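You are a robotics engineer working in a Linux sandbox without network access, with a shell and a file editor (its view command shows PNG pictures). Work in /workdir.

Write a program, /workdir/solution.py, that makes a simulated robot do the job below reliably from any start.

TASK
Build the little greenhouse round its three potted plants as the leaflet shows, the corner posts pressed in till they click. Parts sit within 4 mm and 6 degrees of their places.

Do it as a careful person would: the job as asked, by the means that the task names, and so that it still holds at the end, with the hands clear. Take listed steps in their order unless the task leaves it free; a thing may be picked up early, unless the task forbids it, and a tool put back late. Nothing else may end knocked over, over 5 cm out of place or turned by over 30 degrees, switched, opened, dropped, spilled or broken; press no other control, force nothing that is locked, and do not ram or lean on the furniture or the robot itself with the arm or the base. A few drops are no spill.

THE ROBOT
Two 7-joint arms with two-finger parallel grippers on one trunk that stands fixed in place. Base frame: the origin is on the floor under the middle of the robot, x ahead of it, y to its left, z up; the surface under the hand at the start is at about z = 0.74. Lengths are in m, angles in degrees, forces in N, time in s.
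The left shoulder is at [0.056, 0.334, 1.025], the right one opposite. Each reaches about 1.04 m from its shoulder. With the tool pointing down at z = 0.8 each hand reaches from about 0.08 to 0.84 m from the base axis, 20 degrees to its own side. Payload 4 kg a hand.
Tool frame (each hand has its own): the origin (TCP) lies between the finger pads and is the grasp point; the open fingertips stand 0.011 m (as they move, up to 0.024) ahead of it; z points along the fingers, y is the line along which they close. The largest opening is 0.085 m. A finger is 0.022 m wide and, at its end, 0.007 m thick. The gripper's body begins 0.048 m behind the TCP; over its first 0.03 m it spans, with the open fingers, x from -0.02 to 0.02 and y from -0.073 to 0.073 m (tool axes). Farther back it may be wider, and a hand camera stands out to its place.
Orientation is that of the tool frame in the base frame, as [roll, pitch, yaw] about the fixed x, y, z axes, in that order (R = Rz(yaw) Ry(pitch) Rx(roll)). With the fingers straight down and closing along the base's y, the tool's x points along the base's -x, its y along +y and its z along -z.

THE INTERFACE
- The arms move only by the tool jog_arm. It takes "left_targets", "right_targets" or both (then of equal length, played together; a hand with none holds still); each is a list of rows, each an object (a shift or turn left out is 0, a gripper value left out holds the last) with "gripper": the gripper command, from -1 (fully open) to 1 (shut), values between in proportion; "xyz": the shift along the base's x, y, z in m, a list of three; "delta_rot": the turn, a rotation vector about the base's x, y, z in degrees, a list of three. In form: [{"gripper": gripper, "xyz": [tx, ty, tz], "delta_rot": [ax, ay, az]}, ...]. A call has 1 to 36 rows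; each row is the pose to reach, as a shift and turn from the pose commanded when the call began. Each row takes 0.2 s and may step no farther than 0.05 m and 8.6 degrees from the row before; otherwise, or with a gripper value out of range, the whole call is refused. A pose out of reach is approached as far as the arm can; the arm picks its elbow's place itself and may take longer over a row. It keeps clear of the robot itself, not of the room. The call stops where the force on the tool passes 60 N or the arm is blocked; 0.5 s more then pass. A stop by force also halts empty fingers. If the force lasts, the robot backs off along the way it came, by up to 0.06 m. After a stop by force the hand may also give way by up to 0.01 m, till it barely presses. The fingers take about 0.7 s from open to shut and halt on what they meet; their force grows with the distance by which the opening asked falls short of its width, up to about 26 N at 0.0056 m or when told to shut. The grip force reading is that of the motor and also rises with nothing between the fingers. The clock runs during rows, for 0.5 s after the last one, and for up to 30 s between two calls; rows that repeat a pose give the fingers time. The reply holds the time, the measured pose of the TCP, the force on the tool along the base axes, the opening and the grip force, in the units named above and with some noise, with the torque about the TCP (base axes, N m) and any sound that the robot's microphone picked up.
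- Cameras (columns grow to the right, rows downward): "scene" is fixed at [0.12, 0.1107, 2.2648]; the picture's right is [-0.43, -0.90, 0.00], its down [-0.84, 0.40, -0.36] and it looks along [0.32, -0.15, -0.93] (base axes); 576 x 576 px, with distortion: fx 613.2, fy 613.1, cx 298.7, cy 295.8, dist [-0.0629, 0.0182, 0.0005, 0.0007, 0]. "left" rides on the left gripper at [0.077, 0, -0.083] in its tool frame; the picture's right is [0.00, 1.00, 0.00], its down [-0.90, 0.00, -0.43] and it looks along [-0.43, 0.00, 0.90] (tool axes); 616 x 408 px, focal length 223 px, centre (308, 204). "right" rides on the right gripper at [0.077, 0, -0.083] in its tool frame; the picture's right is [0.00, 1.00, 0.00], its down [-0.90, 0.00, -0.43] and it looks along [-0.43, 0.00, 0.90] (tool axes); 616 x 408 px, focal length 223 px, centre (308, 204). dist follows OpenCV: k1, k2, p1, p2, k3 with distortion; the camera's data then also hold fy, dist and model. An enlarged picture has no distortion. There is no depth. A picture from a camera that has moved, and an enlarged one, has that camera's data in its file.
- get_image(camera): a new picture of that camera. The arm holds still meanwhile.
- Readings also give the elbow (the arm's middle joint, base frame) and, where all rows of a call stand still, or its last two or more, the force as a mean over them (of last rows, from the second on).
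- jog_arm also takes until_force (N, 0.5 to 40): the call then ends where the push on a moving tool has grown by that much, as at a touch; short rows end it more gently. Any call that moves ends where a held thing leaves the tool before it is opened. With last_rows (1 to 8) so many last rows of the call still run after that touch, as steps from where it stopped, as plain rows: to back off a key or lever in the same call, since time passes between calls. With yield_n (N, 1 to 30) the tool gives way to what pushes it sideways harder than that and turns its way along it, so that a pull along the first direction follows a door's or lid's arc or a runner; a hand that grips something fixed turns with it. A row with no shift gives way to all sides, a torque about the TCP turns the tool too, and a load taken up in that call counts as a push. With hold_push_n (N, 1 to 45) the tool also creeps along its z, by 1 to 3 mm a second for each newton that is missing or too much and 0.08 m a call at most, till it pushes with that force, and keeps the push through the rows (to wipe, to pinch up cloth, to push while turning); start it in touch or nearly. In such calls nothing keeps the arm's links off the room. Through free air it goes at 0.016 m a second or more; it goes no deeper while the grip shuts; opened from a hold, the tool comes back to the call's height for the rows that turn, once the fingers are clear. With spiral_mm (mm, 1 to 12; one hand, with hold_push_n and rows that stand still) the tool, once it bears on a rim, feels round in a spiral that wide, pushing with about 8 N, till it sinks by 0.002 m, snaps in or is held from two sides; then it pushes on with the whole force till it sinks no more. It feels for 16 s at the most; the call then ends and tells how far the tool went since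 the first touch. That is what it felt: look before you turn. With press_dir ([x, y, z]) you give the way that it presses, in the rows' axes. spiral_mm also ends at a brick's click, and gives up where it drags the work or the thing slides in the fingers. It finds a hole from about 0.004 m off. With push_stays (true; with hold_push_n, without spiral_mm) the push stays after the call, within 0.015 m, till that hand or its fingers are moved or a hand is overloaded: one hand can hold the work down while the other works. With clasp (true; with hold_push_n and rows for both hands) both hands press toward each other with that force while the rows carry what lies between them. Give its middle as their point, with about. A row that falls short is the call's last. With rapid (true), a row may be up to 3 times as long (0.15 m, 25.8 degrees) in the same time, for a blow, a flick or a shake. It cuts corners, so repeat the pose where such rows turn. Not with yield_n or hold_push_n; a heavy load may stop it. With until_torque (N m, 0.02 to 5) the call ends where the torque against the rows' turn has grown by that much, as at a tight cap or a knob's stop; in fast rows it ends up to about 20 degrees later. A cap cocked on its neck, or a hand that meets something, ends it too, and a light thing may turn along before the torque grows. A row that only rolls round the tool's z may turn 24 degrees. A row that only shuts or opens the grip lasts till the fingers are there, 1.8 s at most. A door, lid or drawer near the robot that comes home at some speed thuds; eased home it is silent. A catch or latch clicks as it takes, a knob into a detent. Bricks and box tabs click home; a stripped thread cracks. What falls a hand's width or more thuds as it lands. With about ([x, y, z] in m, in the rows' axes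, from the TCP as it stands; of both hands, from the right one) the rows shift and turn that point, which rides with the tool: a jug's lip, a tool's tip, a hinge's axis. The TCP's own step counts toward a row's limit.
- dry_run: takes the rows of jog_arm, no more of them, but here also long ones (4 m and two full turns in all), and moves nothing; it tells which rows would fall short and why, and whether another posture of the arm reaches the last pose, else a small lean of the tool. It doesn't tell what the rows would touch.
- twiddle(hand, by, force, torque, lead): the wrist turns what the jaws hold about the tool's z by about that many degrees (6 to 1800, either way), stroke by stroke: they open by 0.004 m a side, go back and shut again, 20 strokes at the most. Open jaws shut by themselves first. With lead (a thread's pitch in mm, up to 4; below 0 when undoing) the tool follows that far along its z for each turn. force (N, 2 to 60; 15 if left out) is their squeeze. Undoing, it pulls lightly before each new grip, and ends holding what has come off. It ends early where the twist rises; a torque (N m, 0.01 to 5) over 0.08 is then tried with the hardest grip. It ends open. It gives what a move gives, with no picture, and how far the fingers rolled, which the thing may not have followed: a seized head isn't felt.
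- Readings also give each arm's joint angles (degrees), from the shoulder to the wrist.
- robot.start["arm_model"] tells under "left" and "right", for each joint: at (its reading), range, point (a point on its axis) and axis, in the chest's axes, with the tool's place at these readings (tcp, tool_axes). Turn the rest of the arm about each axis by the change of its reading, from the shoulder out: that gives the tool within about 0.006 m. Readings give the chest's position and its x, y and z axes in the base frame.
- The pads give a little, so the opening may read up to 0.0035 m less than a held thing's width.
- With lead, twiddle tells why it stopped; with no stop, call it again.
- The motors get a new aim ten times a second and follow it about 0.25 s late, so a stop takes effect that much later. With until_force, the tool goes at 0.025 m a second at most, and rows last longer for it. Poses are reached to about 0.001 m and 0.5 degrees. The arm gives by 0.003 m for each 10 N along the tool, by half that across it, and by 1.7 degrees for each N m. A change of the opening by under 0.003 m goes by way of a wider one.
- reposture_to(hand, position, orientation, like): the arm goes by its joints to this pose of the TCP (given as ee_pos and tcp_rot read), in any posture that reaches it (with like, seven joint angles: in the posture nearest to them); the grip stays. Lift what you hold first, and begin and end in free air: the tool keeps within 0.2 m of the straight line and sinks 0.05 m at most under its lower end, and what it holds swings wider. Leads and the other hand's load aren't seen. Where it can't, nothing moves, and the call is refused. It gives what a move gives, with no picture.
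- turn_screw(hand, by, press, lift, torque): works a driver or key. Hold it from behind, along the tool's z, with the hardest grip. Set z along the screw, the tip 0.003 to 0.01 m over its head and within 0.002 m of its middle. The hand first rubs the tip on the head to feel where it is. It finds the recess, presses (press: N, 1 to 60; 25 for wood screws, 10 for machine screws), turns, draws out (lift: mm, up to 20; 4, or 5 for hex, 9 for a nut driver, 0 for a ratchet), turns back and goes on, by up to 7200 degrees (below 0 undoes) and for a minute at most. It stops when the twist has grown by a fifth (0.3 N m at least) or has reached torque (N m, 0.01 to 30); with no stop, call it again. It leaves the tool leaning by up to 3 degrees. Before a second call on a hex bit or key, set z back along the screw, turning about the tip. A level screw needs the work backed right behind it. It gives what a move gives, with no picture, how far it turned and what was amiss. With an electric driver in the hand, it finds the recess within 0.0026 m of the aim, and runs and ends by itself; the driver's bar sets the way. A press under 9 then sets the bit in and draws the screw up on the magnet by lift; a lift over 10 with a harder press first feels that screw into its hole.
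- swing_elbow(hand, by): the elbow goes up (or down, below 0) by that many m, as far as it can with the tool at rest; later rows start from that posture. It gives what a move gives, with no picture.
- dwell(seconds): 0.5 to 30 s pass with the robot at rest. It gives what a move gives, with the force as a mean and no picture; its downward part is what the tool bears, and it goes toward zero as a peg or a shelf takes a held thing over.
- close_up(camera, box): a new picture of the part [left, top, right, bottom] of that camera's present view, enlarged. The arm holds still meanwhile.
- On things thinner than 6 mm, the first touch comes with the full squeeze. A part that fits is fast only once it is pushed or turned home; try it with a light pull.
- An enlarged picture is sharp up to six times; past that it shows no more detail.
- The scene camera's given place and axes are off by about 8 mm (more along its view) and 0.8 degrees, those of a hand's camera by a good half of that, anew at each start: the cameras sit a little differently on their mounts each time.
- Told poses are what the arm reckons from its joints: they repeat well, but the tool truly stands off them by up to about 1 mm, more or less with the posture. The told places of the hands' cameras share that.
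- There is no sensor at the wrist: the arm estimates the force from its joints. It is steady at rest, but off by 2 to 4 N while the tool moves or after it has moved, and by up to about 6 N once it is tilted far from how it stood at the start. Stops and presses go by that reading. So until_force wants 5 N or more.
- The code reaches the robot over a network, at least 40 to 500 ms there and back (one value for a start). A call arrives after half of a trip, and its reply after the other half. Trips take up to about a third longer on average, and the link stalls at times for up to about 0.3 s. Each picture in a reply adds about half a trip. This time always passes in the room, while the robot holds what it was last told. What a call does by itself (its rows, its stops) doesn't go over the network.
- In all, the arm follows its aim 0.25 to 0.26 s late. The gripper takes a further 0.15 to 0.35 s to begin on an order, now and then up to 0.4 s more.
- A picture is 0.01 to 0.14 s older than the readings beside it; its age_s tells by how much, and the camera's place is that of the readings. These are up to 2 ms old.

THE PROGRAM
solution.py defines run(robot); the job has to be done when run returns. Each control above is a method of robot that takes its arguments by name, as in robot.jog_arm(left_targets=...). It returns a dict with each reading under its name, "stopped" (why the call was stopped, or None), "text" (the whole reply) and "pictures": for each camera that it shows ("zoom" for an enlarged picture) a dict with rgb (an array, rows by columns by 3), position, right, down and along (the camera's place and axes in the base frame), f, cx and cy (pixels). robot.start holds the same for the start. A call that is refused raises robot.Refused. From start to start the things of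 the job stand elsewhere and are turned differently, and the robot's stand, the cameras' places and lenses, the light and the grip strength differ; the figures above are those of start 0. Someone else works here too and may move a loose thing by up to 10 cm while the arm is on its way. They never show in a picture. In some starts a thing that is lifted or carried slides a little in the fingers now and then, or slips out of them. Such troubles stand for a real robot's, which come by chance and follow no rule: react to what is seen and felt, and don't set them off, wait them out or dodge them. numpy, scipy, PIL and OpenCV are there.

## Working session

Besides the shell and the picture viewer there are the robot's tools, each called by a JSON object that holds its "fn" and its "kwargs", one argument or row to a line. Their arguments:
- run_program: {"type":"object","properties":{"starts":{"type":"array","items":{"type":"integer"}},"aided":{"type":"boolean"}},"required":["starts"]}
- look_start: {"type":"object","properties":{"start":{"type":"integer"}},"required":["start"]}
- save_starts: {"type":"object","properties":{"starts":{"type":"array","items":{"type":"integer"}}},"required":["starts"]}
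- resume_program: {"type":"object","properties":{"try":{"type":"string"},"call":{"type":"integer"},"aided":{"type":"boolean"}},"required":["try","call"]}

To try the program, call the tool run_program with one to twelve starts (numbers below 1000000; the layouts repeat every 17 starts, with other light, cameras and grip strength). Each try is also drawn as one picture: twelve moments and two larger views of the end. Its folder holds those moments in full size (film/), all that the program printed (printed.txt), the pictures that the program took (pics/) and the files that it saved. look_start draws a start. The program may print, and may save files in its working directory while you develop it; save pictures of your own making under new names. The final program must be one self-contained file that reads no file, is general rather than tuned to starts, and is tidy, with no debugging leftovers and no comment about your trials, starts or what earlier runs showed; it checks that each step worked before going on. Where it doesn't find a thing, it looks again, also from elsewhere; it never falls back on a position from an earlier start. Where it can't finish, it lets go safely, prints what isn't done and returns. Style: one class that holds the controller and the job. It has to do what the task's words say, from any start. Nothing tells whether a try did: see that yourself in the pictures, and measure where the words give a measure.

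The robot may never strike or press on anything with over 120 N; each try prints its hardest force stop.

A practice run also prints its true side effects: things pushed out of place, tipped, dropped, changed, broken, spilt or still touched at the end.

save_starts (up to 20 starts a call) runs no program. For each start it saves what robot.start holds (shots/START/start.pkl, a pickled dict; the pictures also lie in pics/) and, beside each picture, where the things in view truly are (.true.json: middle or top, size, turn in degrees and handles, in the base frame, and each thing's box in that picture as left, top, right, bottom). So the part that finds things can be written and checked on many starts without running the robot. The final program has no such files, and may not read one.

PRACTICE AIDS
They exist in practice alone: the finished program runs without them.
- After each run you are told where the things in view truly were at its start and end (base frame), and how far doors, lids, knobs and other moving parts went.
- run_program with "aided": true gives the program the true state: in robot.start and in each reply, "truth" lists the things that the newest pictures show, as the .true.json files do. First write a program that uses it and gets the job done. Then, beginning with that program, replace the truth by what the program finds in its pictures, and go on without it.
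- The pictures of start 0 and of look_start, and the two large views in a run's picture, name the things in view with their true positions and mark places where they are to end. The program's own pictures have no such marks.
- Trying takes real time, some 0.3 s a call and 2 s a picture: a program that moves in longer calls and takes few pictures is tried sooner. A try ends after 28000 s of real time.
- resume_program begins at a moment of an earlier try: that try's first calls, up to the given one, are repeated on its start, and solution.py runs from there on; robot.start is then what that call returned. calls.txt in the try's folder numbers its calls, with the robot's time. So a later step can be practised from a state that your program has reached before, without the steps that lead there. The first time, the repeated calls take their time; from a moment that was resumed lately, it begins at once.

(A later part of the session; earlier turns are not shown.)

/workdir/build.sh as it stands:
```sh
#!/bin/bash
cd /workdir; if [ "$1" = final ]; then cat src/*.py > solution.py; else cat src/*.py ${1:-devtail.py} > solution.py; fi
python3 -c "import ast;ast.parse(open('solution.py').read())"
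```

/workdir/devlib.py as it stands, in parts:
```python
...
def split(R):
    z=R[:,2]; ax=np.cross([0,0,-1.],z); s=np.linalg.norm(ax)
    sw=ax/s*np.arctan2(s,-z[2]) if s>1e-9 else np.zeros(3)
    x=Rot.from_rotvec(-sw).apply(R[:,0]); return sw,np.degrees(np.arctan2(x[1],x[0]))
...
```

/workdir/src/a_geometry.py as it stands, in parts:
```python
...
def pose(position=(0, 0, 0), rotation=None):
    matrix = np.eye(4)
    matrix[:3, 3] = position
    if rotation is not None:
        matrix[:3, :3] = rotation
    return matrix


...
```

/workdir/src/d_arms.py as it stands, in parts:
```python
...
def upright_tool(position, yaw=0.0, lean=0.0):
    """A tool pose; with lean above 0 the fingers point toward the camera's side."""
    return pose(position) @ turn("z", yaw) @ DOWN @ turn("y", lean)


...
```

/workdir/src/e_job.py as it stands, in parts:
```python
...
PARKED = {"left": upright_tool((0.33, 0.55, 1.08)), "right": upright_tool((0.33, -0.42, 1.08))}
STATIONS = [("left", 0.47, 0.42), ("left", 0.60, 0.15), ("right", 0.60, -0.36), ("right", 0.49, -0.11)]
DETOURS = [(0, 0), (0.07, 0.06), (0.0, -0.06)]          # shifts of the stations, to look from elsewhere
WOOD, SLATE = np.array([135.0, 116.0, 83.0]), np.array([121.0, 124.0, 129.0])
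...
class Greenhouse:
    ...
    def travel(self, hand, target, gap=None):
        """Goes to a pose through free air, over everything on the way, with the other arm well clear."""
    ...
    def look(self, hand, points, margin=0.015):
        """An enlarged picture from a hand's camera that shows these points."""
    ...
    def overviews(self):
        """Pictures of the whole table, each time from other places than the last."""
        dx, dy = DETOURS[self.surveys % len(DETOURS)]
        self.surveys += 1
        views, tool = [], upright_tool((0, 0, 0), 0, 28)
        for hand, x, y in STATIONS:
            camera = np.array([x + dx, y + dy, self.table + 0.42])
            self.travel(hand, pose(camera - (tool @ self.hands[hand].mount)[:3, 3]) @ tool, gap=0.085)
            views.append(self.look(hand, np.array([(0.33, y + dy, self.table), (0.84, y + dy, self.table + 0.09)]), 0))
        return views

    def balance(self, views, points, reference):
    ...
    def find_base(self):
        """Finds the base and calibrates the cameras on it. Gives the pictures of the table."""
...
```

View /workdir/v/a.png

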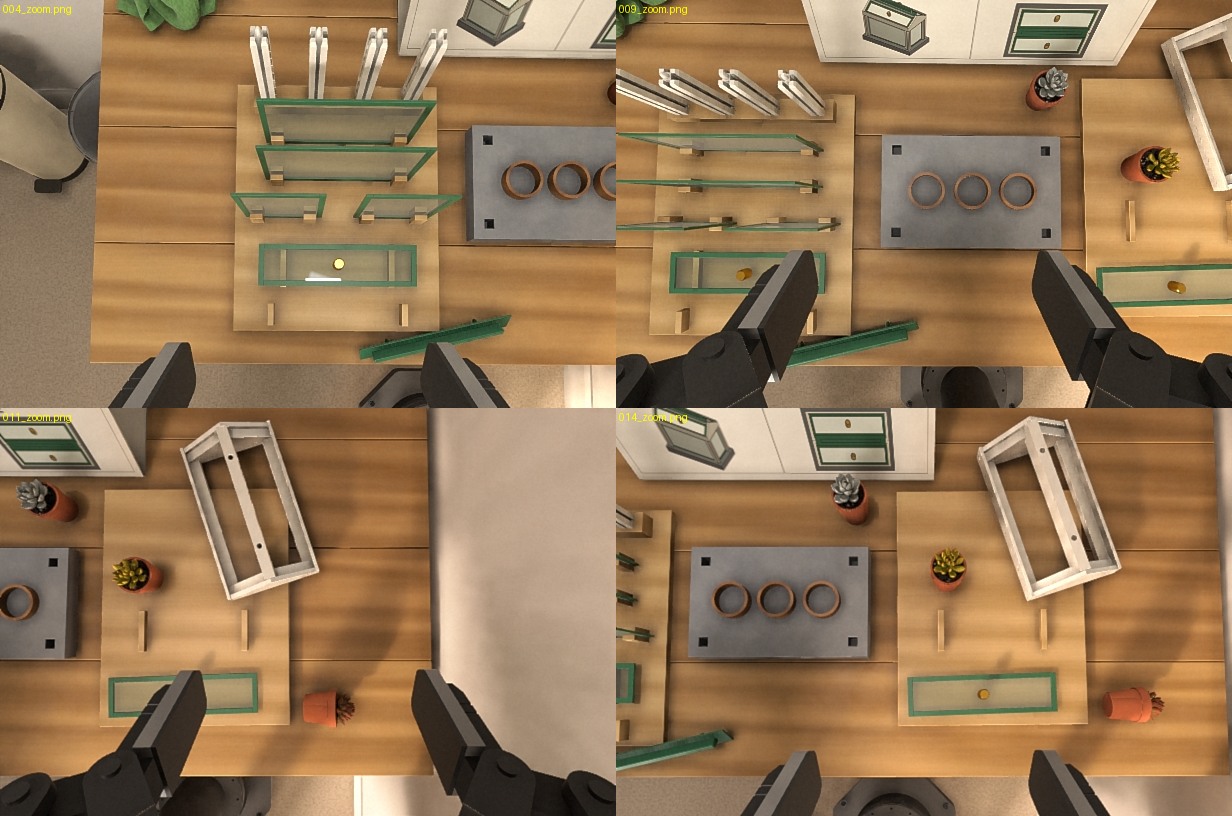

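```bash
cd /workdir && python3 - <<'E'
import re
f='src/e_job.py'; s=open(f).read()
s=s.replace('''STATIONS = [("left", 0.47, 0.42), ("left", 0.60, 0.15), ("right", 0.60, -0.36), ("right", 0.49, -0.11)]
DETOURS = [(0, 0), (0.07, 0.06), (0.0, -0.06)]          # shifts of the stations, to look from elsewhere''',
'''STATIONS = [("left", 0.44, 0.15, 28), ("left", 0.44, 0.44, 28), ("left", 0.62, 0.32, 15),    # the camera's x and y, the lean
            ("right", 0.62, -0.42, 15), ("right", 0.62, -0.06, 15), ("right", 0.44, -0.28, 28)]
DETOURS = [(0, 0), (0.04, 0.07), (0.02, -0.05)]    # shifts of the stations, to look from elsewhere''')
s=s.replace('''        views, tool = [], upright_tool((0, 0, 0), 0, 28)
        for hand, x, y in STATIONS:
            camera = np.array([x + dx, y + dy, self.table + 0.42])
            self.travel(hand, pose(camera - (tool @ self.hands[hand].mount)[:3, 3]) @ tool, gap=0.085)
            views.append(self.look(hand, np.array([(0.33, y + dy, self.table), (0.84, y + dy, self.table + 0.09)]), 0))
        return views
''','''        views = []
        for hand, x, y, lean in STATIONS:
            camera, tool = np.array([x + dx, y + dy, self.table + 0.42]), upright_tool((0, 0, 0), 0, lean)
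            self.travel(hand, pose(camera - (tool @ self.hands[hand].mount)[:3, 3]) @ tool, gap=0.085)
            for near, far, top in ((0.32, 0.62, 0), (0.57, 0.81, 0.11)):
                views.append(self.look(hand, np.array([(near, y + dy, self.table), (far, y + dy, self.table + top)]), 0))
        return views
''')
open(f,'w').write(s)
E
cat > devtail.py <<'E'


# ---- dev
import pickle,time,builtins
_out=open('dev.txt','w')
def dprint(*a): builtins.print(*a,file=_out,flush=True)
class Rec:
    def __init__(s,robot): s._r=robot; s.start=robot.start; s.Refused=robot.Refused; s.log=[]; s.t0=time.time()
    def __getattr__(s,name):
        def call(**kw):
            try: r=getattr(s._r,name)(**kw)
            except s.Refused as e: s.log.append((name,kw,str(e))); dprint('  REFUSED',name,e); raise
            s.log.append((name,kw,{**r,'pictures':{k:{a:b for a,b in p.items() if a!='rgb'} for k,p in r['pictures'].items()}}))
            x=[l for l in r['text'].split('\n') if not l.startswith(('left_','right_','chest','time_s')) and 'joints allow' not in l] if name!='close_up' else []
            if x or name not in('jog_arm','close_up'): dprint(f'  #{len(s.log)} t={r.get("time_s")}',name,x)
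            return r
        return call
    def save(s): pickle.dump((s.start,s.log),open('log.pkl','wb')); dprint('real time',round(time.time()-s.t0))
def run(robot):
    robot=Rec(robot)
    try:
        g=Greenhouse(robot)
        g.find_base()
    finally: robot.save()
E
./build.sh
```

```text
(no output)
```

{"fn": "run_program", "kwargs": {
  "starts": [17,18,19,22,24,25,26,27,28,29,30,31]
}}

```text
start 17: the program ran to its end; ended at 81 s after 44 calls; force stops 0; side effects: none; picture: runs/008_start17/film.png
truly, at the start (base frame, m): potted ruby houseleek middle [0.561, -0.459, 0.773], turned -71.0 degrees; potted white ghost plant middle [0.486, -0.224, 0.783], turned -126.0 degrees; potted golden sedum middle [0.528, -0.099, 0.774], turned -64.0 degrees; long wall pane middle [0.673, 0.286, 0.795], turned -90.0 degrees; long wall pane middle [0.723, 0.286, 0.795], turned -90.0 degrees; short wall pane middle [0.622, 0.356, 0.795], turned -90.0 degrees; short wall pane middle [0.623, 0.216, 0.795], turned -90.0 degrees; roof frame middle [0.779, -0.366, 0.771], turned -38.0 degrees; roof pane middle [0.552, 0.322, 0.766], turned -85.0 degrees; roof pane middle [0.61, -0.305, 0.766], turned -90.0 degrees; ridge cap middle [0.49, 0.053, 0.754], turned -88.0 degrees; corner post middle [0.777, 0.376, 0.809], turned -90.0 degrees; corner post middle [0.777, 0.316, 0.809], turned -90.0 degrees; corner post middle [0.777, 0.256, 0.809], turned -90.0 degrees; corner post middle [0.777, 0.196, 0.809], turned -90.0 degrees; slate base middle [0.675, -0.015, 0.756], turned -90.0 degrees
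truly, at the end (base frame, m): potted ruby houseleek middle [0.561, -0.459, 0.773], turned -71.0 degrees; potted white ghost plant middle [0.486, -0.224, 0.783], turned -126.0 degrees; potted golden sedum middle [0.528, -0.099, 0.774], turned -64.0 degrees; long wall pane middle [0.673, 0.286, 0.795], turned -90.0 degrees; long wall pane middle [0.723, 0.286, 0.795], turned -90.0 degrees; short wall pane middle [0.622, 0.356, 0.795], turned -90.0 degrees; short wall pane middle [0.623, 0.216, 0.795], turned -90.0 degrees; roof frame middle [0.779, -0.366, 0.771], turned -38.0 degrees; roof pane middle [0.552, 0.322, 0.766], turned -85.0 degrees; roof pane middle [0.61, -0.305, 0.766], turned -90.0 degrees; ridge cap middle [0.49, 0.053, 0.754], turned -88.0 degrees; corner post middle [0.777, 0.376, 0.809], turned -90.0 degrees; corner post middle [0.777, 0.316, 0.809], turned -90.0 degrees; corner post middle [0.777, 0.256, 0.809], turned -90.0 degrees; corner post middle [0.777, 0.196, 0.809], turned -90.0 degrees; slate base middle [0.675, -0.015, 0.756], turned -90.0 degrees

start 18: the program ran to its end; ended at 78 s after 42 calls; force stops 0; side effects: none; picture: runs/008_start18/film.png
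truly, at the start (base frame, m): potted ruby houseleek middle [0.475, -0.277, 0.782], turned -129.0 degrees; potted white ghost plant middle [0.46, -0.128, 0.762], turned -142.0 degrees; potted golden sedum middle [0.53, -0.454, 0.774], turned -144.0 degrees; long wall pane middle [0.629, 0.28, 0.795], turned -90.0 degrees; long wall pane middle [0.679, 0.28, 0.795], turned -90.0 degrees; short wall pane middle [0.579, 0.35, 0.795], turned -90.0 degrees; short wall pane middle [0.579, 0.21, 0.795], turned -90.0 degrees; roof frame middle [0.694, -0.282, 0.771], turned 93.0 degrees; roof pane middle [0.515, 0.28, 0.766], turned -90.0 degrees; roof pane middle [0.448, -0.466, 0.756], turned 87.0 degrees; ridge cap middle [0.452, 0.28, 0.765], turned -90.0 degrees; corner post middle [0.733, 0.37, 0.809], turned -90.0 degrees; corner post middle [0.733, 0.31, 0.809], turned -90.0 degrees; corner post middle [0.733, 0.25, 0.809], turned -90.0 degrees; corner post middle [0.733, 0.19, 0.809], turned -90.0 degrees; greenhouse pane board middle [0.595, 0.28, 0.755], turned -90.0 degrees
truly, at the end (base frame, m): potted ruby houseleek middle [0.475, -0.277, 0.782], turned -129.0 degrees; potted white ghost plant middle [0.46, -0.128, 0.762], turned -142.0 degrees; potted golden sedum middle [0.53, -0.454, 0.774], turned -144.0 degrees; long wall pane middle [0.629, 0.28, 0.795], turned -90.0 degrees; long wall pane middle [0.679, 0.28, 0.795], turned -90.0 degrees; short wall pane middle [0.579, 0.35, 0.795], turned -90.0 degrees; short wall pane middle [0.579, 0.21, 0.795], turned -90.0 degrees; roof frame middle [0.694, -0.282, 0.771], turned 93.0 degrees; roof pane middle [0.515, 0.28, 0.766], turned -90.0 degrees; roof pane middle [0.448, -0.466, 0.756], turned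 87.0 degrees; ridge cap middle [0.452, 0.28, 0.765], turned -90.0 degrees; corner post middle [0.733, 0.37, 0.809], turned -90.0 degrees; corner post middle [0.733, 0.31, 0.809], turned -90.0 degrees; corner post middle [0.733, 0.25, 0.809], turned -90.0 degrees; corner post middle [0.733, 0.19, 0.809], turned -90.0 degrees; slate base middle [0.625, -0.015, 0.756], turned -90.0 degrees

start 19: the program ran to its end; ended at 87 s after 45 calls; force stops 0; side effects: none; picture: runs/008_start19/film.png
truly, at the start (base frame, m): potted ruby houseleek middle [0.362, -0.147, 0.773], turned 16.0 degrees; potted white ghost plant middle [0.446, -0.096, 0.774], turned 68.0 degrees; potted golden sedum middle [0.382, -0.3, 0.783], turned 3.0 degrees; long wall pane middle [0.576, 0.294, 0.795], turned -93.0 degrees; long wall pane middle [0.626, 0.292, 0.795], turned -93.0 degrees; short wall pane middle [0.53, 0.367, 0.795], turned -93.0 degrees; short wall pane middle [0.523, 0.227, 0.795], turned -93.0 degrees; roof frame middle [0.686, -0.388, 0.77], turned -79.0 degrees; roof pane middle [0.45, 0.337, 0.764], turned 86.0 degrees; roof pane middle [0.51, -0.305, 0.766], turned -90.0 degrees; ridge cap middle [0.349, 0.127, 0.754], turned -90.0 degrees; corner post middle [0.685, 0.379, 0.809], turned -93.0 degrees; corner post middle [0.682, 0.319, 0.809], turned -93.0 degrees; corner post middle [0.679, 0.259, 0.809], turned -93.0 degrees; corner post middle [0.676, 0.199, 0.809], turned -93.0 degrees; slate base middle [0.575, -0.015, 0.756], turned -90.0 degrees
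truly, at the end (base frame, m): potted ruby houseleek middle [0.362, -0.147, 0.773], turned 16.0 degrees; potted white ghost plant middle [0.446, -0.096, 0.774], turned 68.0 degrees; potted golden sedum middle [0.382, -0.3, 0.783], turned 3.0 degrees; long wall pane middle [0.576, 0.294, 0.795], turned -93.0 degrees; long wall pane middle [0.626, 0.292, 0.795], turned -93.0 degrees; short wall pane middle [0.53, 0.367, 0.795], turned -93.0 degrees; short wall pane middle [0.523, 0.227, 0.795], turned -93.0 degrees; roof frame middle [0.686, -0.388, 0.77], turned -79.0 degrees; roof pane middle [0.45, 0.337, 0.764], turned 86.0 degrees; roof pane middle [0.51, -0.305, 0.766], turned -90.0 degrees; ridge cap middle [0.349, 0.127, 0.754], turned -90.0 degrees; corner post middle [0.685, 0.379, 0.809], turned -93.0 degrees; corner post middle [0.682, 0.319, 0.809], turned -93.0 degrees; corner post middle [0.679, 0.259, 0.809], turned -93.0 degrees; corner post middle [0.676, 0.199, 0.809], turned -93.0 degrees; slate base middle [0.575, -0.015, 0.756], turned -90.0 degrees

start 22: the program ran to its end; ended at 76 s after 43 calls; force stops 0; side effects: none; picture: runs/008_start22/film.png
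truly, at the start (base frame, m): potted ruby houseleek middle [0.395, -0.315, 0.782], turned 17.0 degrees; potted white ghost plant middle [0.707, 0.084, 0.774], turned -55.0 degrees; potted golden sedum middle [0.416, 0.095, 0.774], turned -33.0 degrees; long wall pane middle [0.579, 0.38, 0.795], turned -90.0 degrees; long wall pane middle [0.629, 0.38, 0.795], turned -90.0 degrees; short wall pane middle [0.529, 0.45, 0.795], turned -90.0 degrees; short wall pane middle [0.529, 0.31, 0.795], turned -90.0 degrees; roof frame middle [0.635, -0.205, 0.771], turned -90.0 degrees; roof pane middle [0.465, 0.38, 0.766], turned -90.0 degrees; roof pane middle [0.514, -0.348, 0.759], turned 97.0 degrees; ridge cap middle [0.402, 0.38, 0.765], turned -90.0 degrees; corner post middle [0.683, 0.47, 0.809], turned -90.0 degrees; corner post middle [0.683, 0.41, 0.809], turned -90.0 degrees; corner post middle [0.683, 0.35, 0.809], turned -90.0 degrees; corner post middle [0.683, 0.29, 0.809], turned -90.0 degrees; greenhouse pane board middle [0.545, 0.38, 0.755], turned -90.0 degrees
truly, at the end (base frame, m): potted ruby houseleek middle [0.395, -0.315, 0.782], turned 17.0 degrees; potted white ghost plant middle [0.707, 0.084, 0.774], turned -55.0 degrees; potted golden sedum middle [0.416, 0.095, 0.774], turned -33.0 degrees; long wall pane middle [0.579, 0.38, 0.795], turned -90.0 degrees; long wall pane middle [0.629, 0.38, 0.795], turned -90.0 degrees; short wall pane middle [0.529, 0.45, 0.795], turned -90.0 degrees; short wall pane middle [0.529, 0.31, 0.795], turned -90.0 degrees; roof frame middle [0.635, -0.205, 0.771], turned -90.0 degrees; roof pane middle [0.465, 0.38, 0.766], turned -90.0 degrees; roof pane middle [0.514, -0.348, 0.759], turned 97.0 degrees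; ridge cap middle [0.402, 0.38, 0.765], turned -90.0 degrees; corner post middle [0.683, 0.47, 0.809], turned -90.0 degrees; corner post middle [0.683, 0.41, 0.809], turned -90.0 degrees; corner post middle [0.683, 0.35, 0.809], turned -90.0 degrees; corner post middle [0.683, 0.29, 0.809], turned -90.0 degrees; slate base middle [0.575, 0.085, 0.756], turned -90.0 degrees

start 24: the program ran to its end; ended at 78 s after 44 calls; force stops 0; side effects: none; picture: runs/008_start24/film.png
truly, at the start (base frame, m): potted ruby houseleek middle [0.434, -0.336, 0.782], turned -23.0 degrees; potted white ghost plant middle [0.694, -0.202, 0.783], turned 91.0 degrees; potted golden sedum middle [0.462, -0.086, 0.774], turned 149.0 degrees; long wall pane middle [0.629, 0.28, 0.795], turned -90.0 degrees; long wall pane middle [0.679, 0.28, 0.795], turned -90.0 degrees; short wall pane middle [0.579, 0.35, 0.795], turned -90.0 degrees; short wall pane middle [0.579, 0.21, 0.795], turned -90.0 degrees; roof frame middle [0.744, -0.375, 0.771], turned 176.0 degrees; roof pane middle [0.515, 0.28, 0.766], turned -90.0 degrees; roof pane middle [0.567, -0.254, 0.765], turned 94.0 degrees; ridge cap middle [0.452, 0.28, 0.765], turned -90.0 degrees; corner post middle [0.733, 0.37, 0.809], turned -90.0 degrees; corner post middle [0.733, 0.31, 0.809], turned -90.0 degrees; corner post middle [0.733, 0.25, 0.809], turned -90.0 degrees; corner post middle [0.733, 0.19, 0.809], turned -90.0 degrees; greenhouse pane board middle [0.595, 0.28, 0.755], turned -90.0 degrees
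truly, at the end (base frame, m): potted ruby houseleek middle [0.434, -0.336, 0.782], turned -23.0 degrees; potted white ghost plant middle [0.694, -0.202, 0.783], turned 91.0 degrees; potted golden sedum middle [0.462, -0.086, 0.774], turned 149.0 degrees; long wall pane middle [0.629, 0.28, 0.795], turned -90.0 degrees; long wall pane middle [0.679, 0.28, 0.795], turned -90.0 degrees; short wall pane middle [0.579, 0.35, 0.795], turned -90.0 degrees; short wall pane middle [0.579, 0.21, 0.795], turned -90.0 degrees; roof frame middle [0.744, -0.375, 0.771], turned 176.0 degrees; roof pane middle [0.515, 0.28, 0.766], turned -90.0 degrees; roof pane middle [0.567, -0.254, 0.765], turned 94.0 degrees; ridge cap middle [0.452, 0.28, 0.765], turned -90.0 degrees; corner post middle [0.733, 0.37, 0.809], turned -90.0 degrees; corner post middle [0.733, 0.31, 0.809], turned -90.0 degrees; corner post middle [0.733, 0.25, 0.809], turned -90.0 degrees; corner post middle [0.733, 0.19, 0.809], turned -90.0 degrees; slate base middle [0.625, -0.015, 0.756], turned -90.0 degrees

start 25: the program ran to its end; ended at 79 s after 42 calls; force stops 0; side effects: none; picture: runs/008_start25/film.png
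truly, at the start (base frame, m): potted ruby houseleek middle [0.502, -0.345, 0.782], turned -66.0 degrees; potted white ghost plant middle [0.506, -0.027, 0.774], turned 95.0 degrees; potted golden sedum middle [0.526, -0.233, 0.783], turned -5.0 degrees; long wall pane middle [0.679, 0.28, 0.795], turned -90.0 degrees; long wall pane middle [0.729, 0.28, 0.795], turned -90.0 degrees; short wall pane middle [0.629, 0.35, 0.795], turned -90.0 degrees; short wall pane middle [0.629, 0.21, 0.795], turned -90.0 degrees; roof frame middle [0.735, -0.305, 0.771], turned -90.0 degrees; roof pane middle [0.545, 0.23, 0.765], turned 88.0 degrees; roof pane middle [0.61, -0.305, 0.766], turned -90.0 degrees; ridge cap middle [0.468, 0.259, 0.754], turned -95.0 degrees; corner post middle [0.783, 0.37, 0.809], turned -90.0 degrees; corner post middle [0.783, 0.31, 0.809], turned -90.0 degrees; corner post middle [0.783, 0.25, 0.809], turned -90.0 degrees; corner post middle [0.783, 0.19, 0.809], turned -90.0 degrees; greenhouse roof board middle [0.645, -0.305, 0.748], turned -90.0 degrees
truly, at the end (base frame, m): potted ruby houseleek middle [0.502, -0.345, 0.782], turned -66.0 degrees; potted white ghost plant middle [0.506, -0.027, 0.774], turned 95.0 degrees; potted golden sedum middle [0.526, -0.233, 0.783], turned -5.0 degrees; long wall pane middle [0.679, 0.28, 0.795], turned -90.0 degrees; long wall pane middle [0.729, 0.28, 0.795], turned -90.0 degrees; short wall pane middle [0.629, 0.35, 0.795], turned -90.0 degrees; short wall pane middle [0.629, 0.21, 0.795], turned -90.0 degrees; roof frame middle [0.735, -0.305, 0.771], turned -90.0 degrees; roof pane middle [0.545, 0.23, 0.765], turned 88.0 degrees; ridge cap middle [0.468, 0.259, 0.754], turned -95.0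 degrees; corner post middle [0.783, 0.37, 0.809], turned -90.0 degrees; corner post middle [0.783, 0.31, 0.809], turned -90.0 degrees; corner post middle [0.783, 0.25, 0.809], turned -90.0 degrees; corner post middle [0.783, 0.19, 0.809], turned -90.0 degrees; slate base middle [0.675, -0.015, 0.756], turned -90.0 degrees; greenhouse roof board middle [0.645, -0.305, 0.748], turned -90.0 degrees

start 26: the program ran to its end; ended at 89 s after 46 calls; force stops 0; side effects: none; picture: runs/008_start26/film.png
truly, at the start (base frame, m): potted ruby houseleek middle [0.478, -0.119, 0.773], turned -173.0 degrees; potted white ghost plant middle [0.471, -0.391, 0.783], turned 117.0 degrees; potted golden sedum middle [0.436, -0.301, 0.783], turned -2.0 degrees; long wall pane middle [0.627, 0.282, 0.795], turned -91.0 degrees; long wall pane middle [0.677, 0.281, 0.795], turned -91.0 degrees; short wall pane middle [0.579, 0.353, 0.795], turned -91.0 degrees; short wall pane middle [0.576, 0.213, 0.795], turned -91.0 degrees; roof frame middle [0.704, -0.314, 0.771], turned 94.0 degrees; roof pane middle [0.461, 0.044, 0.749], turned -72.0 degrees; roof pane middle [0.56, -0.305, 0.766], turned -90.0 degrees; ridge cap middle [0.516, 0.387, 0.759], turned 93.0 degrees; corner post middle [0.733, 0.37, 0.809], turned -91.0 degrees; corner post middle [0.732, 0.31, 0.809], turned -91.0 degrees; corner post middle [0.731, 0.25, 0.809], turned -91.0 degrees; corner post middle [0.729, 0.19, 0.809], turned -91.0 degrees; slate base middle [0.625, -0.015, 0.756], turned -90.0 degrees
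truly, at the end (base frame, m): potted ruby houseleek middle [0.478, -0.119, 0.773], turned -173.0 degrees; potted white ghost plant middle [0.471, -0.391, 0.783], turned 117.0 degrees; potted golden sedum middle [0.436, -0.301, 0.783], turned -2.0 degrees; long wall pane middle [0.627, 0.282, 0.795], turned -91.0 degrees; long wall pane middle [0.677, 0.281, 0.795], turned -91.0 degrees; short wall pane middle [0.579, 0.353, 0.795], turned -91.0 degrees; short wall pane middle [0.576, 0.213, 0.795], turned -91.0 degrees; roof frame middle [0.704, -0.314, 0.771], turned 94.0 degrees; roof pane middle [0.461, 0.044, 0.749], turned -72.0 degrees; roof pane middle [0.56, -0.305, 0.766], turned -90.0 degrees; ridge cap middle [0.516, 0.387, 0.759], turned 93.0 degrees; corner post middle [0.733, 0.37, 0.809], turned -91.0 degrees; corner post middle [0.732, 0.31, 0.809], turned -91.0 degrees; corner post middle [0.731, 0.25, 0.809], turned -91.0 degrees; corner post middle [0.729, 0.19, 0.809], turned -91.0 degrees; slate base middle [0.625, -0.015, 0.756], turned -90.0 degrees

start 27: the program ran to its end; ended at 74 s after 44 calls; force stops 0; side effects: none; picture: runs/008_start27/film.png
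truly, at the start (base frame, m): potted ruby houseleek middle [0.485, -0.389, 0.762], turned 167.0 degrees; potted white ghost plant middle [0.759, -0.013, 0.774], turned -166.0 degrees; potted golden sedum middle [0.659, -0.141, 0.783], turned -75.0 degrees; long wall pane middle [0.629, 0.38, 0.795], turned -90.0 degrees; long wall pane middle [0.679, 0.38, 0.795], turned -90.0 degrees; short wall pane middle [0.579, 0.45, 0.795], turned -90.0 degrees; short wall pane middle [0.579, 0.31, 0.795], turned -90.0 degrees; roof frame middle [0.752, -0.281, 0.771], turned -162.0 degrees; roof pane middle [0.515, 0.38, 0.766], turned -90.0 degrees; roof pane middle [0.499, -0.19, 0.758], turned -88.0 degrees; ridge cap middle [0.422, 0.253, 0.751], turned -77.0 degrees; corner post middle [0.733, 0.47, 0.809], turned -90.0 degrees; corner post middle [0.733, 0.41, 0.809], turned -90.0 degrees; corner post middle [0.733, 0.35, 0.809], turned -90.0 degrees; corner post middle [0.733, 0.29, 0.809], turned -90.0 degrees; greenhouse roof board middle [0.622, -0.204, 0.748], turned -89.0 degrees
truly, at the end (base frame, m): potted ruby houseleek middle [0.485, -0.389, 0.762], turned 167.0 degrees; potted white ghost plant middle [0.759, -0.013, 0.774], turned -166.0 degrees; potted golden sedum middle [0.659, -0.141, 0.783], turned -75.0 degrees; long wall pane middle [0.629, 0.38, 0.795], turned -90.0 degrees; long wall pane middle [0.679, 0.38, 0.795], turned -90.0 degrees; short wall pane middle [0.579, 0.45, 0.795], turned -90.0 degrees; short wall pane middle [0.579, 0.31, 0.795], turned -90.0 degrees; roof frame middle [0.752, -0.281, 0.771], turned -162.0 degrees; roof pane middle [0.515, 0.38, 0.766], turned -90.0 degrees; roof pane middle [0.499, -0.19, 0.758], turned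 -88.0 degrees; ridge cap middle [0.422, 0.253, 0.751], turned -77.0 degrees; corner post middle [0.733, 0.47, 0.809], turned -90.0 degrees; corner post middle [0.733, 0.41, 0.809], turned -90.0 degrees; corner post middle [0.733, 0.35, 0.809], turned -90.0 degrees; corner post middle [0.733, 0.29, 0.809], turned -90.0 degrees; slate base middle [0.625, 0.085, 0.756], turned -90.0 degrees

start 28: the program ran to its end; ended at 85 s after 45 calls; force stops 0; side effects: none; picture: runs/008_start28/film.png
truly, at the start (base frame, m): potted ruby houseleek middle [0.431, -0.379, 0.762], turned -4.0 degrees; potted white ghost plant middle [0.429, 0.024, 0.774], turned -146.0 degrees; potted golden sedum middle [0.385, -0.234, 0.783], turned 43.0 degrees; long wall pane middle [0.579, 0.38, 0.795], turned -90.0 degrees; long wall pane middle [0.629, 0.38, 0.795], turned -90.0 degrees; short wall pane middle [0.529, 0.45, 0.795], turned -90.0 degrees; short wall pane middle [0.529, 0.31, 0.795], turned -90.0 degrees; roof frame middle [0.626, -0.263, 0.771], turned 97.0 degrees; roof pane middle [0.465, 0.38, 0.766], turned -90.0 degrees; roof pane middle [0.51, -0.205, 0.766], turned -90.0 degrees; ridge cap middle [0.402, 0.38, 0.765], turned -90.0 degrees; corner post middle [0.683, 0.47, 0.809], turned -90.0 degrees; corner post middle [0.683, 0.41, 0.809], turned -90.0 degrees; corner post middle [0.683, 0.35, 0.809], turned -90.0 degrees; corner post middle [0.683, 0.29, 0.809], turned -90.0 degrees; greenhouse pane board middle [0.545, 0.38, 0.755], turned -90.0 degrees
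truly, at the end (base frame, m): potted ruby houseleek middle [0.431, -0.379, 0.762], turned -4.0 degrees; potted white ghost plant middle [0.429, 0.024, 0.774], turned -146.0 degrees; potted golden sedum middle [0.385, -0.234, 0.783], turned 43.0 degrees; long wall pane middle [0.579, 0.38, 0.795], turned -90.0 degrees; long wall pane middle [0.629, 0.38, 0.795], turned -90.0 degrees; short wall pane middle [0.529, 0.45, 0.795], turned -90.0 degrees; short wall pane middle [0.529, 0.31, 0.795], turned -90.0 degrees; roof frame middle [0.626, -0.263, 0.771], turned 97.0 degrees; roof pane middle [0.465, 0.38, 0.766], turned -90.0 degrees; roof pane middle [0.51, -0.205, 0.766], turned -90.0 degrees; ridge cap middle [0.402, 0.38, 0.765], turned -90.0 degrees; corner post middle [0.683, 0.47, 0.809], turned -90.0 degrees; corner post middle [0.683, 0.41, 0.809], turned -90.0 degrees; corner post middle [0.683, 0.35, 0.809], turned -90.0 degrees; corner post middle [0.683, 0.29, 0.809], turned -90.0 degrees; slate base middle [0.575, 0.085, 0.756], turned -90.0 degrees

start 29: the program ran to its end; ended at 87 s after 44 calls; force stops 0; side effects: none; picture: runs/008_start29/film.png
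truly, at the start (base frame, m): potted ruby houseleek middle [0.46, -0.173, 0.773], turned 148.0 degrees; potted white ghost plant middle [0.52, -0.302, 0.783], turned 54.0 degrees; potted golden sedum middle [0.576, -0.489, 0.762], turned 173.0 degrees; long wall pane middle [0.679, 0.28, 0.795], turned -90.0 degrees; long wall pane middle [0.729, 0.28, 0.795], turned -90.0 degrees; short wall pane middle [0.629, 0.35, 0.795], turned -90.0 degrees; short wall pane middle [0.629, 0.21, 0.795], turned -90.0 degrees; roof frame middle [0.747, -0.362, 0.771], turned 98.0 degrees; roof pane middle [0.565, 0.28, 0.766], turned -90.0 degrees; roof pane middle [0.61, -0.305, 0.766], turned -90.0 degrees; ridge cap middle [0.464, 0.348, 0.754], turned -88.0 degrees; corner post middle [0.783, 0.37, 0.809], turned -90.0 degrees; corner post middle [0.783, 0.31, 0.809], turned -90.0 degrees; corner post middle [0.783, 0.25, 0.809], turned -90.0 degrees; corner post middle [0.783, 0.19, 0.809], turned -90.0 degrees; slate base middle [0.675, -0.015, 0.756], turned -90.0 degrees
truly, at the end (base frame, m): potted ruby houseleek middle [0.46, -0.173, 0.773], turned 148.0 degrees; potted white ghost plant middle [0.52, -0.302, 0.783], turned 54.0 degrees; potted golden sedum middle [0.576, -0.489, 0.762], turned 173.0 degrees; long wall pane middle [0.679, 0.28, 0.795], turned -90.0 degrees; long wall pane middle [0.729, 0.28, 0.795], turned -90.0 degrees; short wall pane middle [0.629, 0.35, 0.795], turned -90.0 degrees; short wall pane middle [0.629, 0.21, 0.795], turned -90.0 degrees; roof frame middle [0.747, -0.362, 0.771], turned 98.0 degrees; roof pane middle [0.565, 0.28, 0.766], turned -90.0 degrees; roof pane middle [0.61, -0.305, 0.766], turned -90.0 degrees; ridge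 cap middle [0.464, 0.348, 0.754], turned -88.0 degrees; corner post middle [0.783, 0.37, 0.809], turned -90.0 degrees; corner post middle [0.783, 0.31, 0.809], turned -90.0 degrees; corner post middle [0.783, 0.25, 0.809], turned -90.0 degrees; corner post middle [0.783, 0.19, 0.809], turned -90.0 degrees; slate base middle [0.675, -0.015, 0.756], turned -90.0 degrees

start 30: the program ran to its end; ended at 75 s after 43 calls; force stops 0; side effects: none; picture: runs/008_start30/film.png
truly, at the start (base frame, m): potted ruby houseleek middle [0.395, -0.374, 0.782], turned 140.0 degrees; potted white ghost plant middle [0.425, -0.068, 0.774], turned -116.0 degrees; potted golden sedum middle [0.493, -0.408, 0.774], turned -2.0 degrees; long wall pane middle [0.579, 0.33, 0.795], turned -90.0 degrees; long wall pane middle [0.629, 0.33, 0.795], turned -90.0 degrees; short wall pane middle [0.529, 0.4, 0.795], turned -90.0 degrees; short wall pane middle [0.529, 0.26, 0.795], turned -90.0 degrees; roof frame middle [0.635, -0.255, 0.771], turned -90.0 degrees; roof pane middle [0.465, 0.33, 0.766], turned -90.0 degrees; roof pane middle [0.441, -0.236, 0.758], turned 176.0 degrees; ridge cap middle [0.403, 0.106, 0.754], turned -62.0 degrees; corner post middle [0.683, 0.42, 0.809], turned -90.0 degrees; corner post middle [0.683, 0.36, 0.809], turned -90.0 degrees; corner post middle [0.683, 0.3, 0.809], turned -90.0 degrees; corner post middle [0.683, 0.24, 0.809], turned -90.0 degrees; slate base middle [0.575, 0.035, 0.756], turned -90.0 degrees
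truly, at the end (base frame, m): potted ruby houseleek middle [0.395, -0.374, 0.782], turned 140.0 degrees; potted white ghost plant middle [0.425, -0.068, 0.774], turned -116.0 degrees; potted golden sedum middle [0.493, -0.408, 0.774], turned -2.0 degrees; long wall pane middle [0.579, 0.33, 0.795], turned -90.0 degrees; long wall pane middle [0.629, 0.33, 0.795], turned -90.0 degrees; short wall pane middle [0.529, 0.4, 0.795], turned -90.0 degrees; short wall pane middle [0.529, 0.26, 0.795], turned -90.0 degrees; roof frame middle [0.635, -0.255, 0.771], turned -90.0 degrees; roof pane middle [0.465, 0.33, 0.766], turned -90.0 degrees; roof pane middle [0.441, -0.236, 0.758], turned 176.0 degrees; ridge cap middle [0.403, 0.106, 0.754], turned -62.0 degrees; corner post middle [0.683, 0.42, 0.809], turned -90.0 degrees; corner post middle [0.683, 0.36, 0.809], turned -90.0 degrees; corner post middle [0.683, 0.3, 0.809], turned -90.0 degrees; corner post middle [0.683, 0.24, 0.809], turned -90.0 degrees; slate base middle [0.575, 0.035, 0.756], turned -90.0 degrees

start 31: the program ran to its end; ended at 79 s after 45 calls; force stops 0; side effects: none; picture: runs/008_start31/film.png
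truly, at the start (base frame, m): potted ruby houseleek middle [0.465, -0.379, 0.773], turned -62.0 degrees; potted white ghost plant middle [0.449, 0.205, 0.774], turned 138.0 degrees; potted golden sedum middle [0.483, 0.074, 0.774], turned -26.0 degrees; long wall pane middle [0.629, 0.43, 0.795], turned -90.0 degrees; long wall pane middle [0.679, 0.43, 0.795], turned -90.0 degrees; short wall pane middle [0.579, 0.5, 0.795], turned -90.0 degrees; short wall pane middle [0.579, 0.36, 0.795], turned -90.0 degrees; roof frame middle [0.758, -0.207, 0.771], turned -161.0 degrees; roof pane middle [0.515, 0.43, 0.766], turned -90.0 degrees; roof pane middle [0.516, -0.076, 0.764], turned 171.0 degrees; ridge cap middle [0.452, 0.43, 0.765], turned -90.0 degrees; corner post middle [0.733, 0.52, 0.809], turned -90.0 degrees; corner post middle [0.733, 0.46, 0.809], turned -90.0 degrees; corner post middle [0.733, 0.4, 0.809], turned -90.0 degrees; corner post middle [0.733, 0.34, 0.809], turned -90.0 degrees; greenhouse pane board middle [0.595, 0.43, 0.755], turned -90.0 degrees
truly, at the end (base frame, m): potted ruby houseleek middle [0.465, -0.379, 0.773], turned -62.0 degrees; potted white ghost plant middle [0.449, 0.205, 0.774], turned 138.0 degrees; potted golden sedum middle [0.483, 0.074, 0.774], turned -26.0 degrees; long wall pane middle [0.629, 0.43, 0.795], turned -90.0 degrees; long wall pane middle [0.679, 0.43, 0.795], turned -90.0 degrees; short wall pane middle [0.579, 0.5, 0.795], turned -90.0 degrees; short wall pane middle [0.579, 0.36, 0.795], turned -90.0 degrees; roof frame middle [0.758, -0.207, 0.771], turned -161.0 degrees; roof pane middle [0.515, 0.43, 0.766], turned -90.0 degrees; roof pane middle [0.516, -0.076, 0.764], turned 171.0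 degrees; ridge cap middle [0.452, 0.43, 0.765], turned -90.0 degrees; corner post middle [0.733, 0.52, 0.809], turned -90.0 degrees; corner post middle [0.733, 0.46, 0.809], turned -90.0 degrees; corner post middle [0.733, 0.4, 0.809], turned -90.0 degrees; corner post middle [0.733, 0.34, 0.809], turned -90.0 degrees; slate base middle [0.625, 0.135, 0.756], turned -90.0 degrees
```

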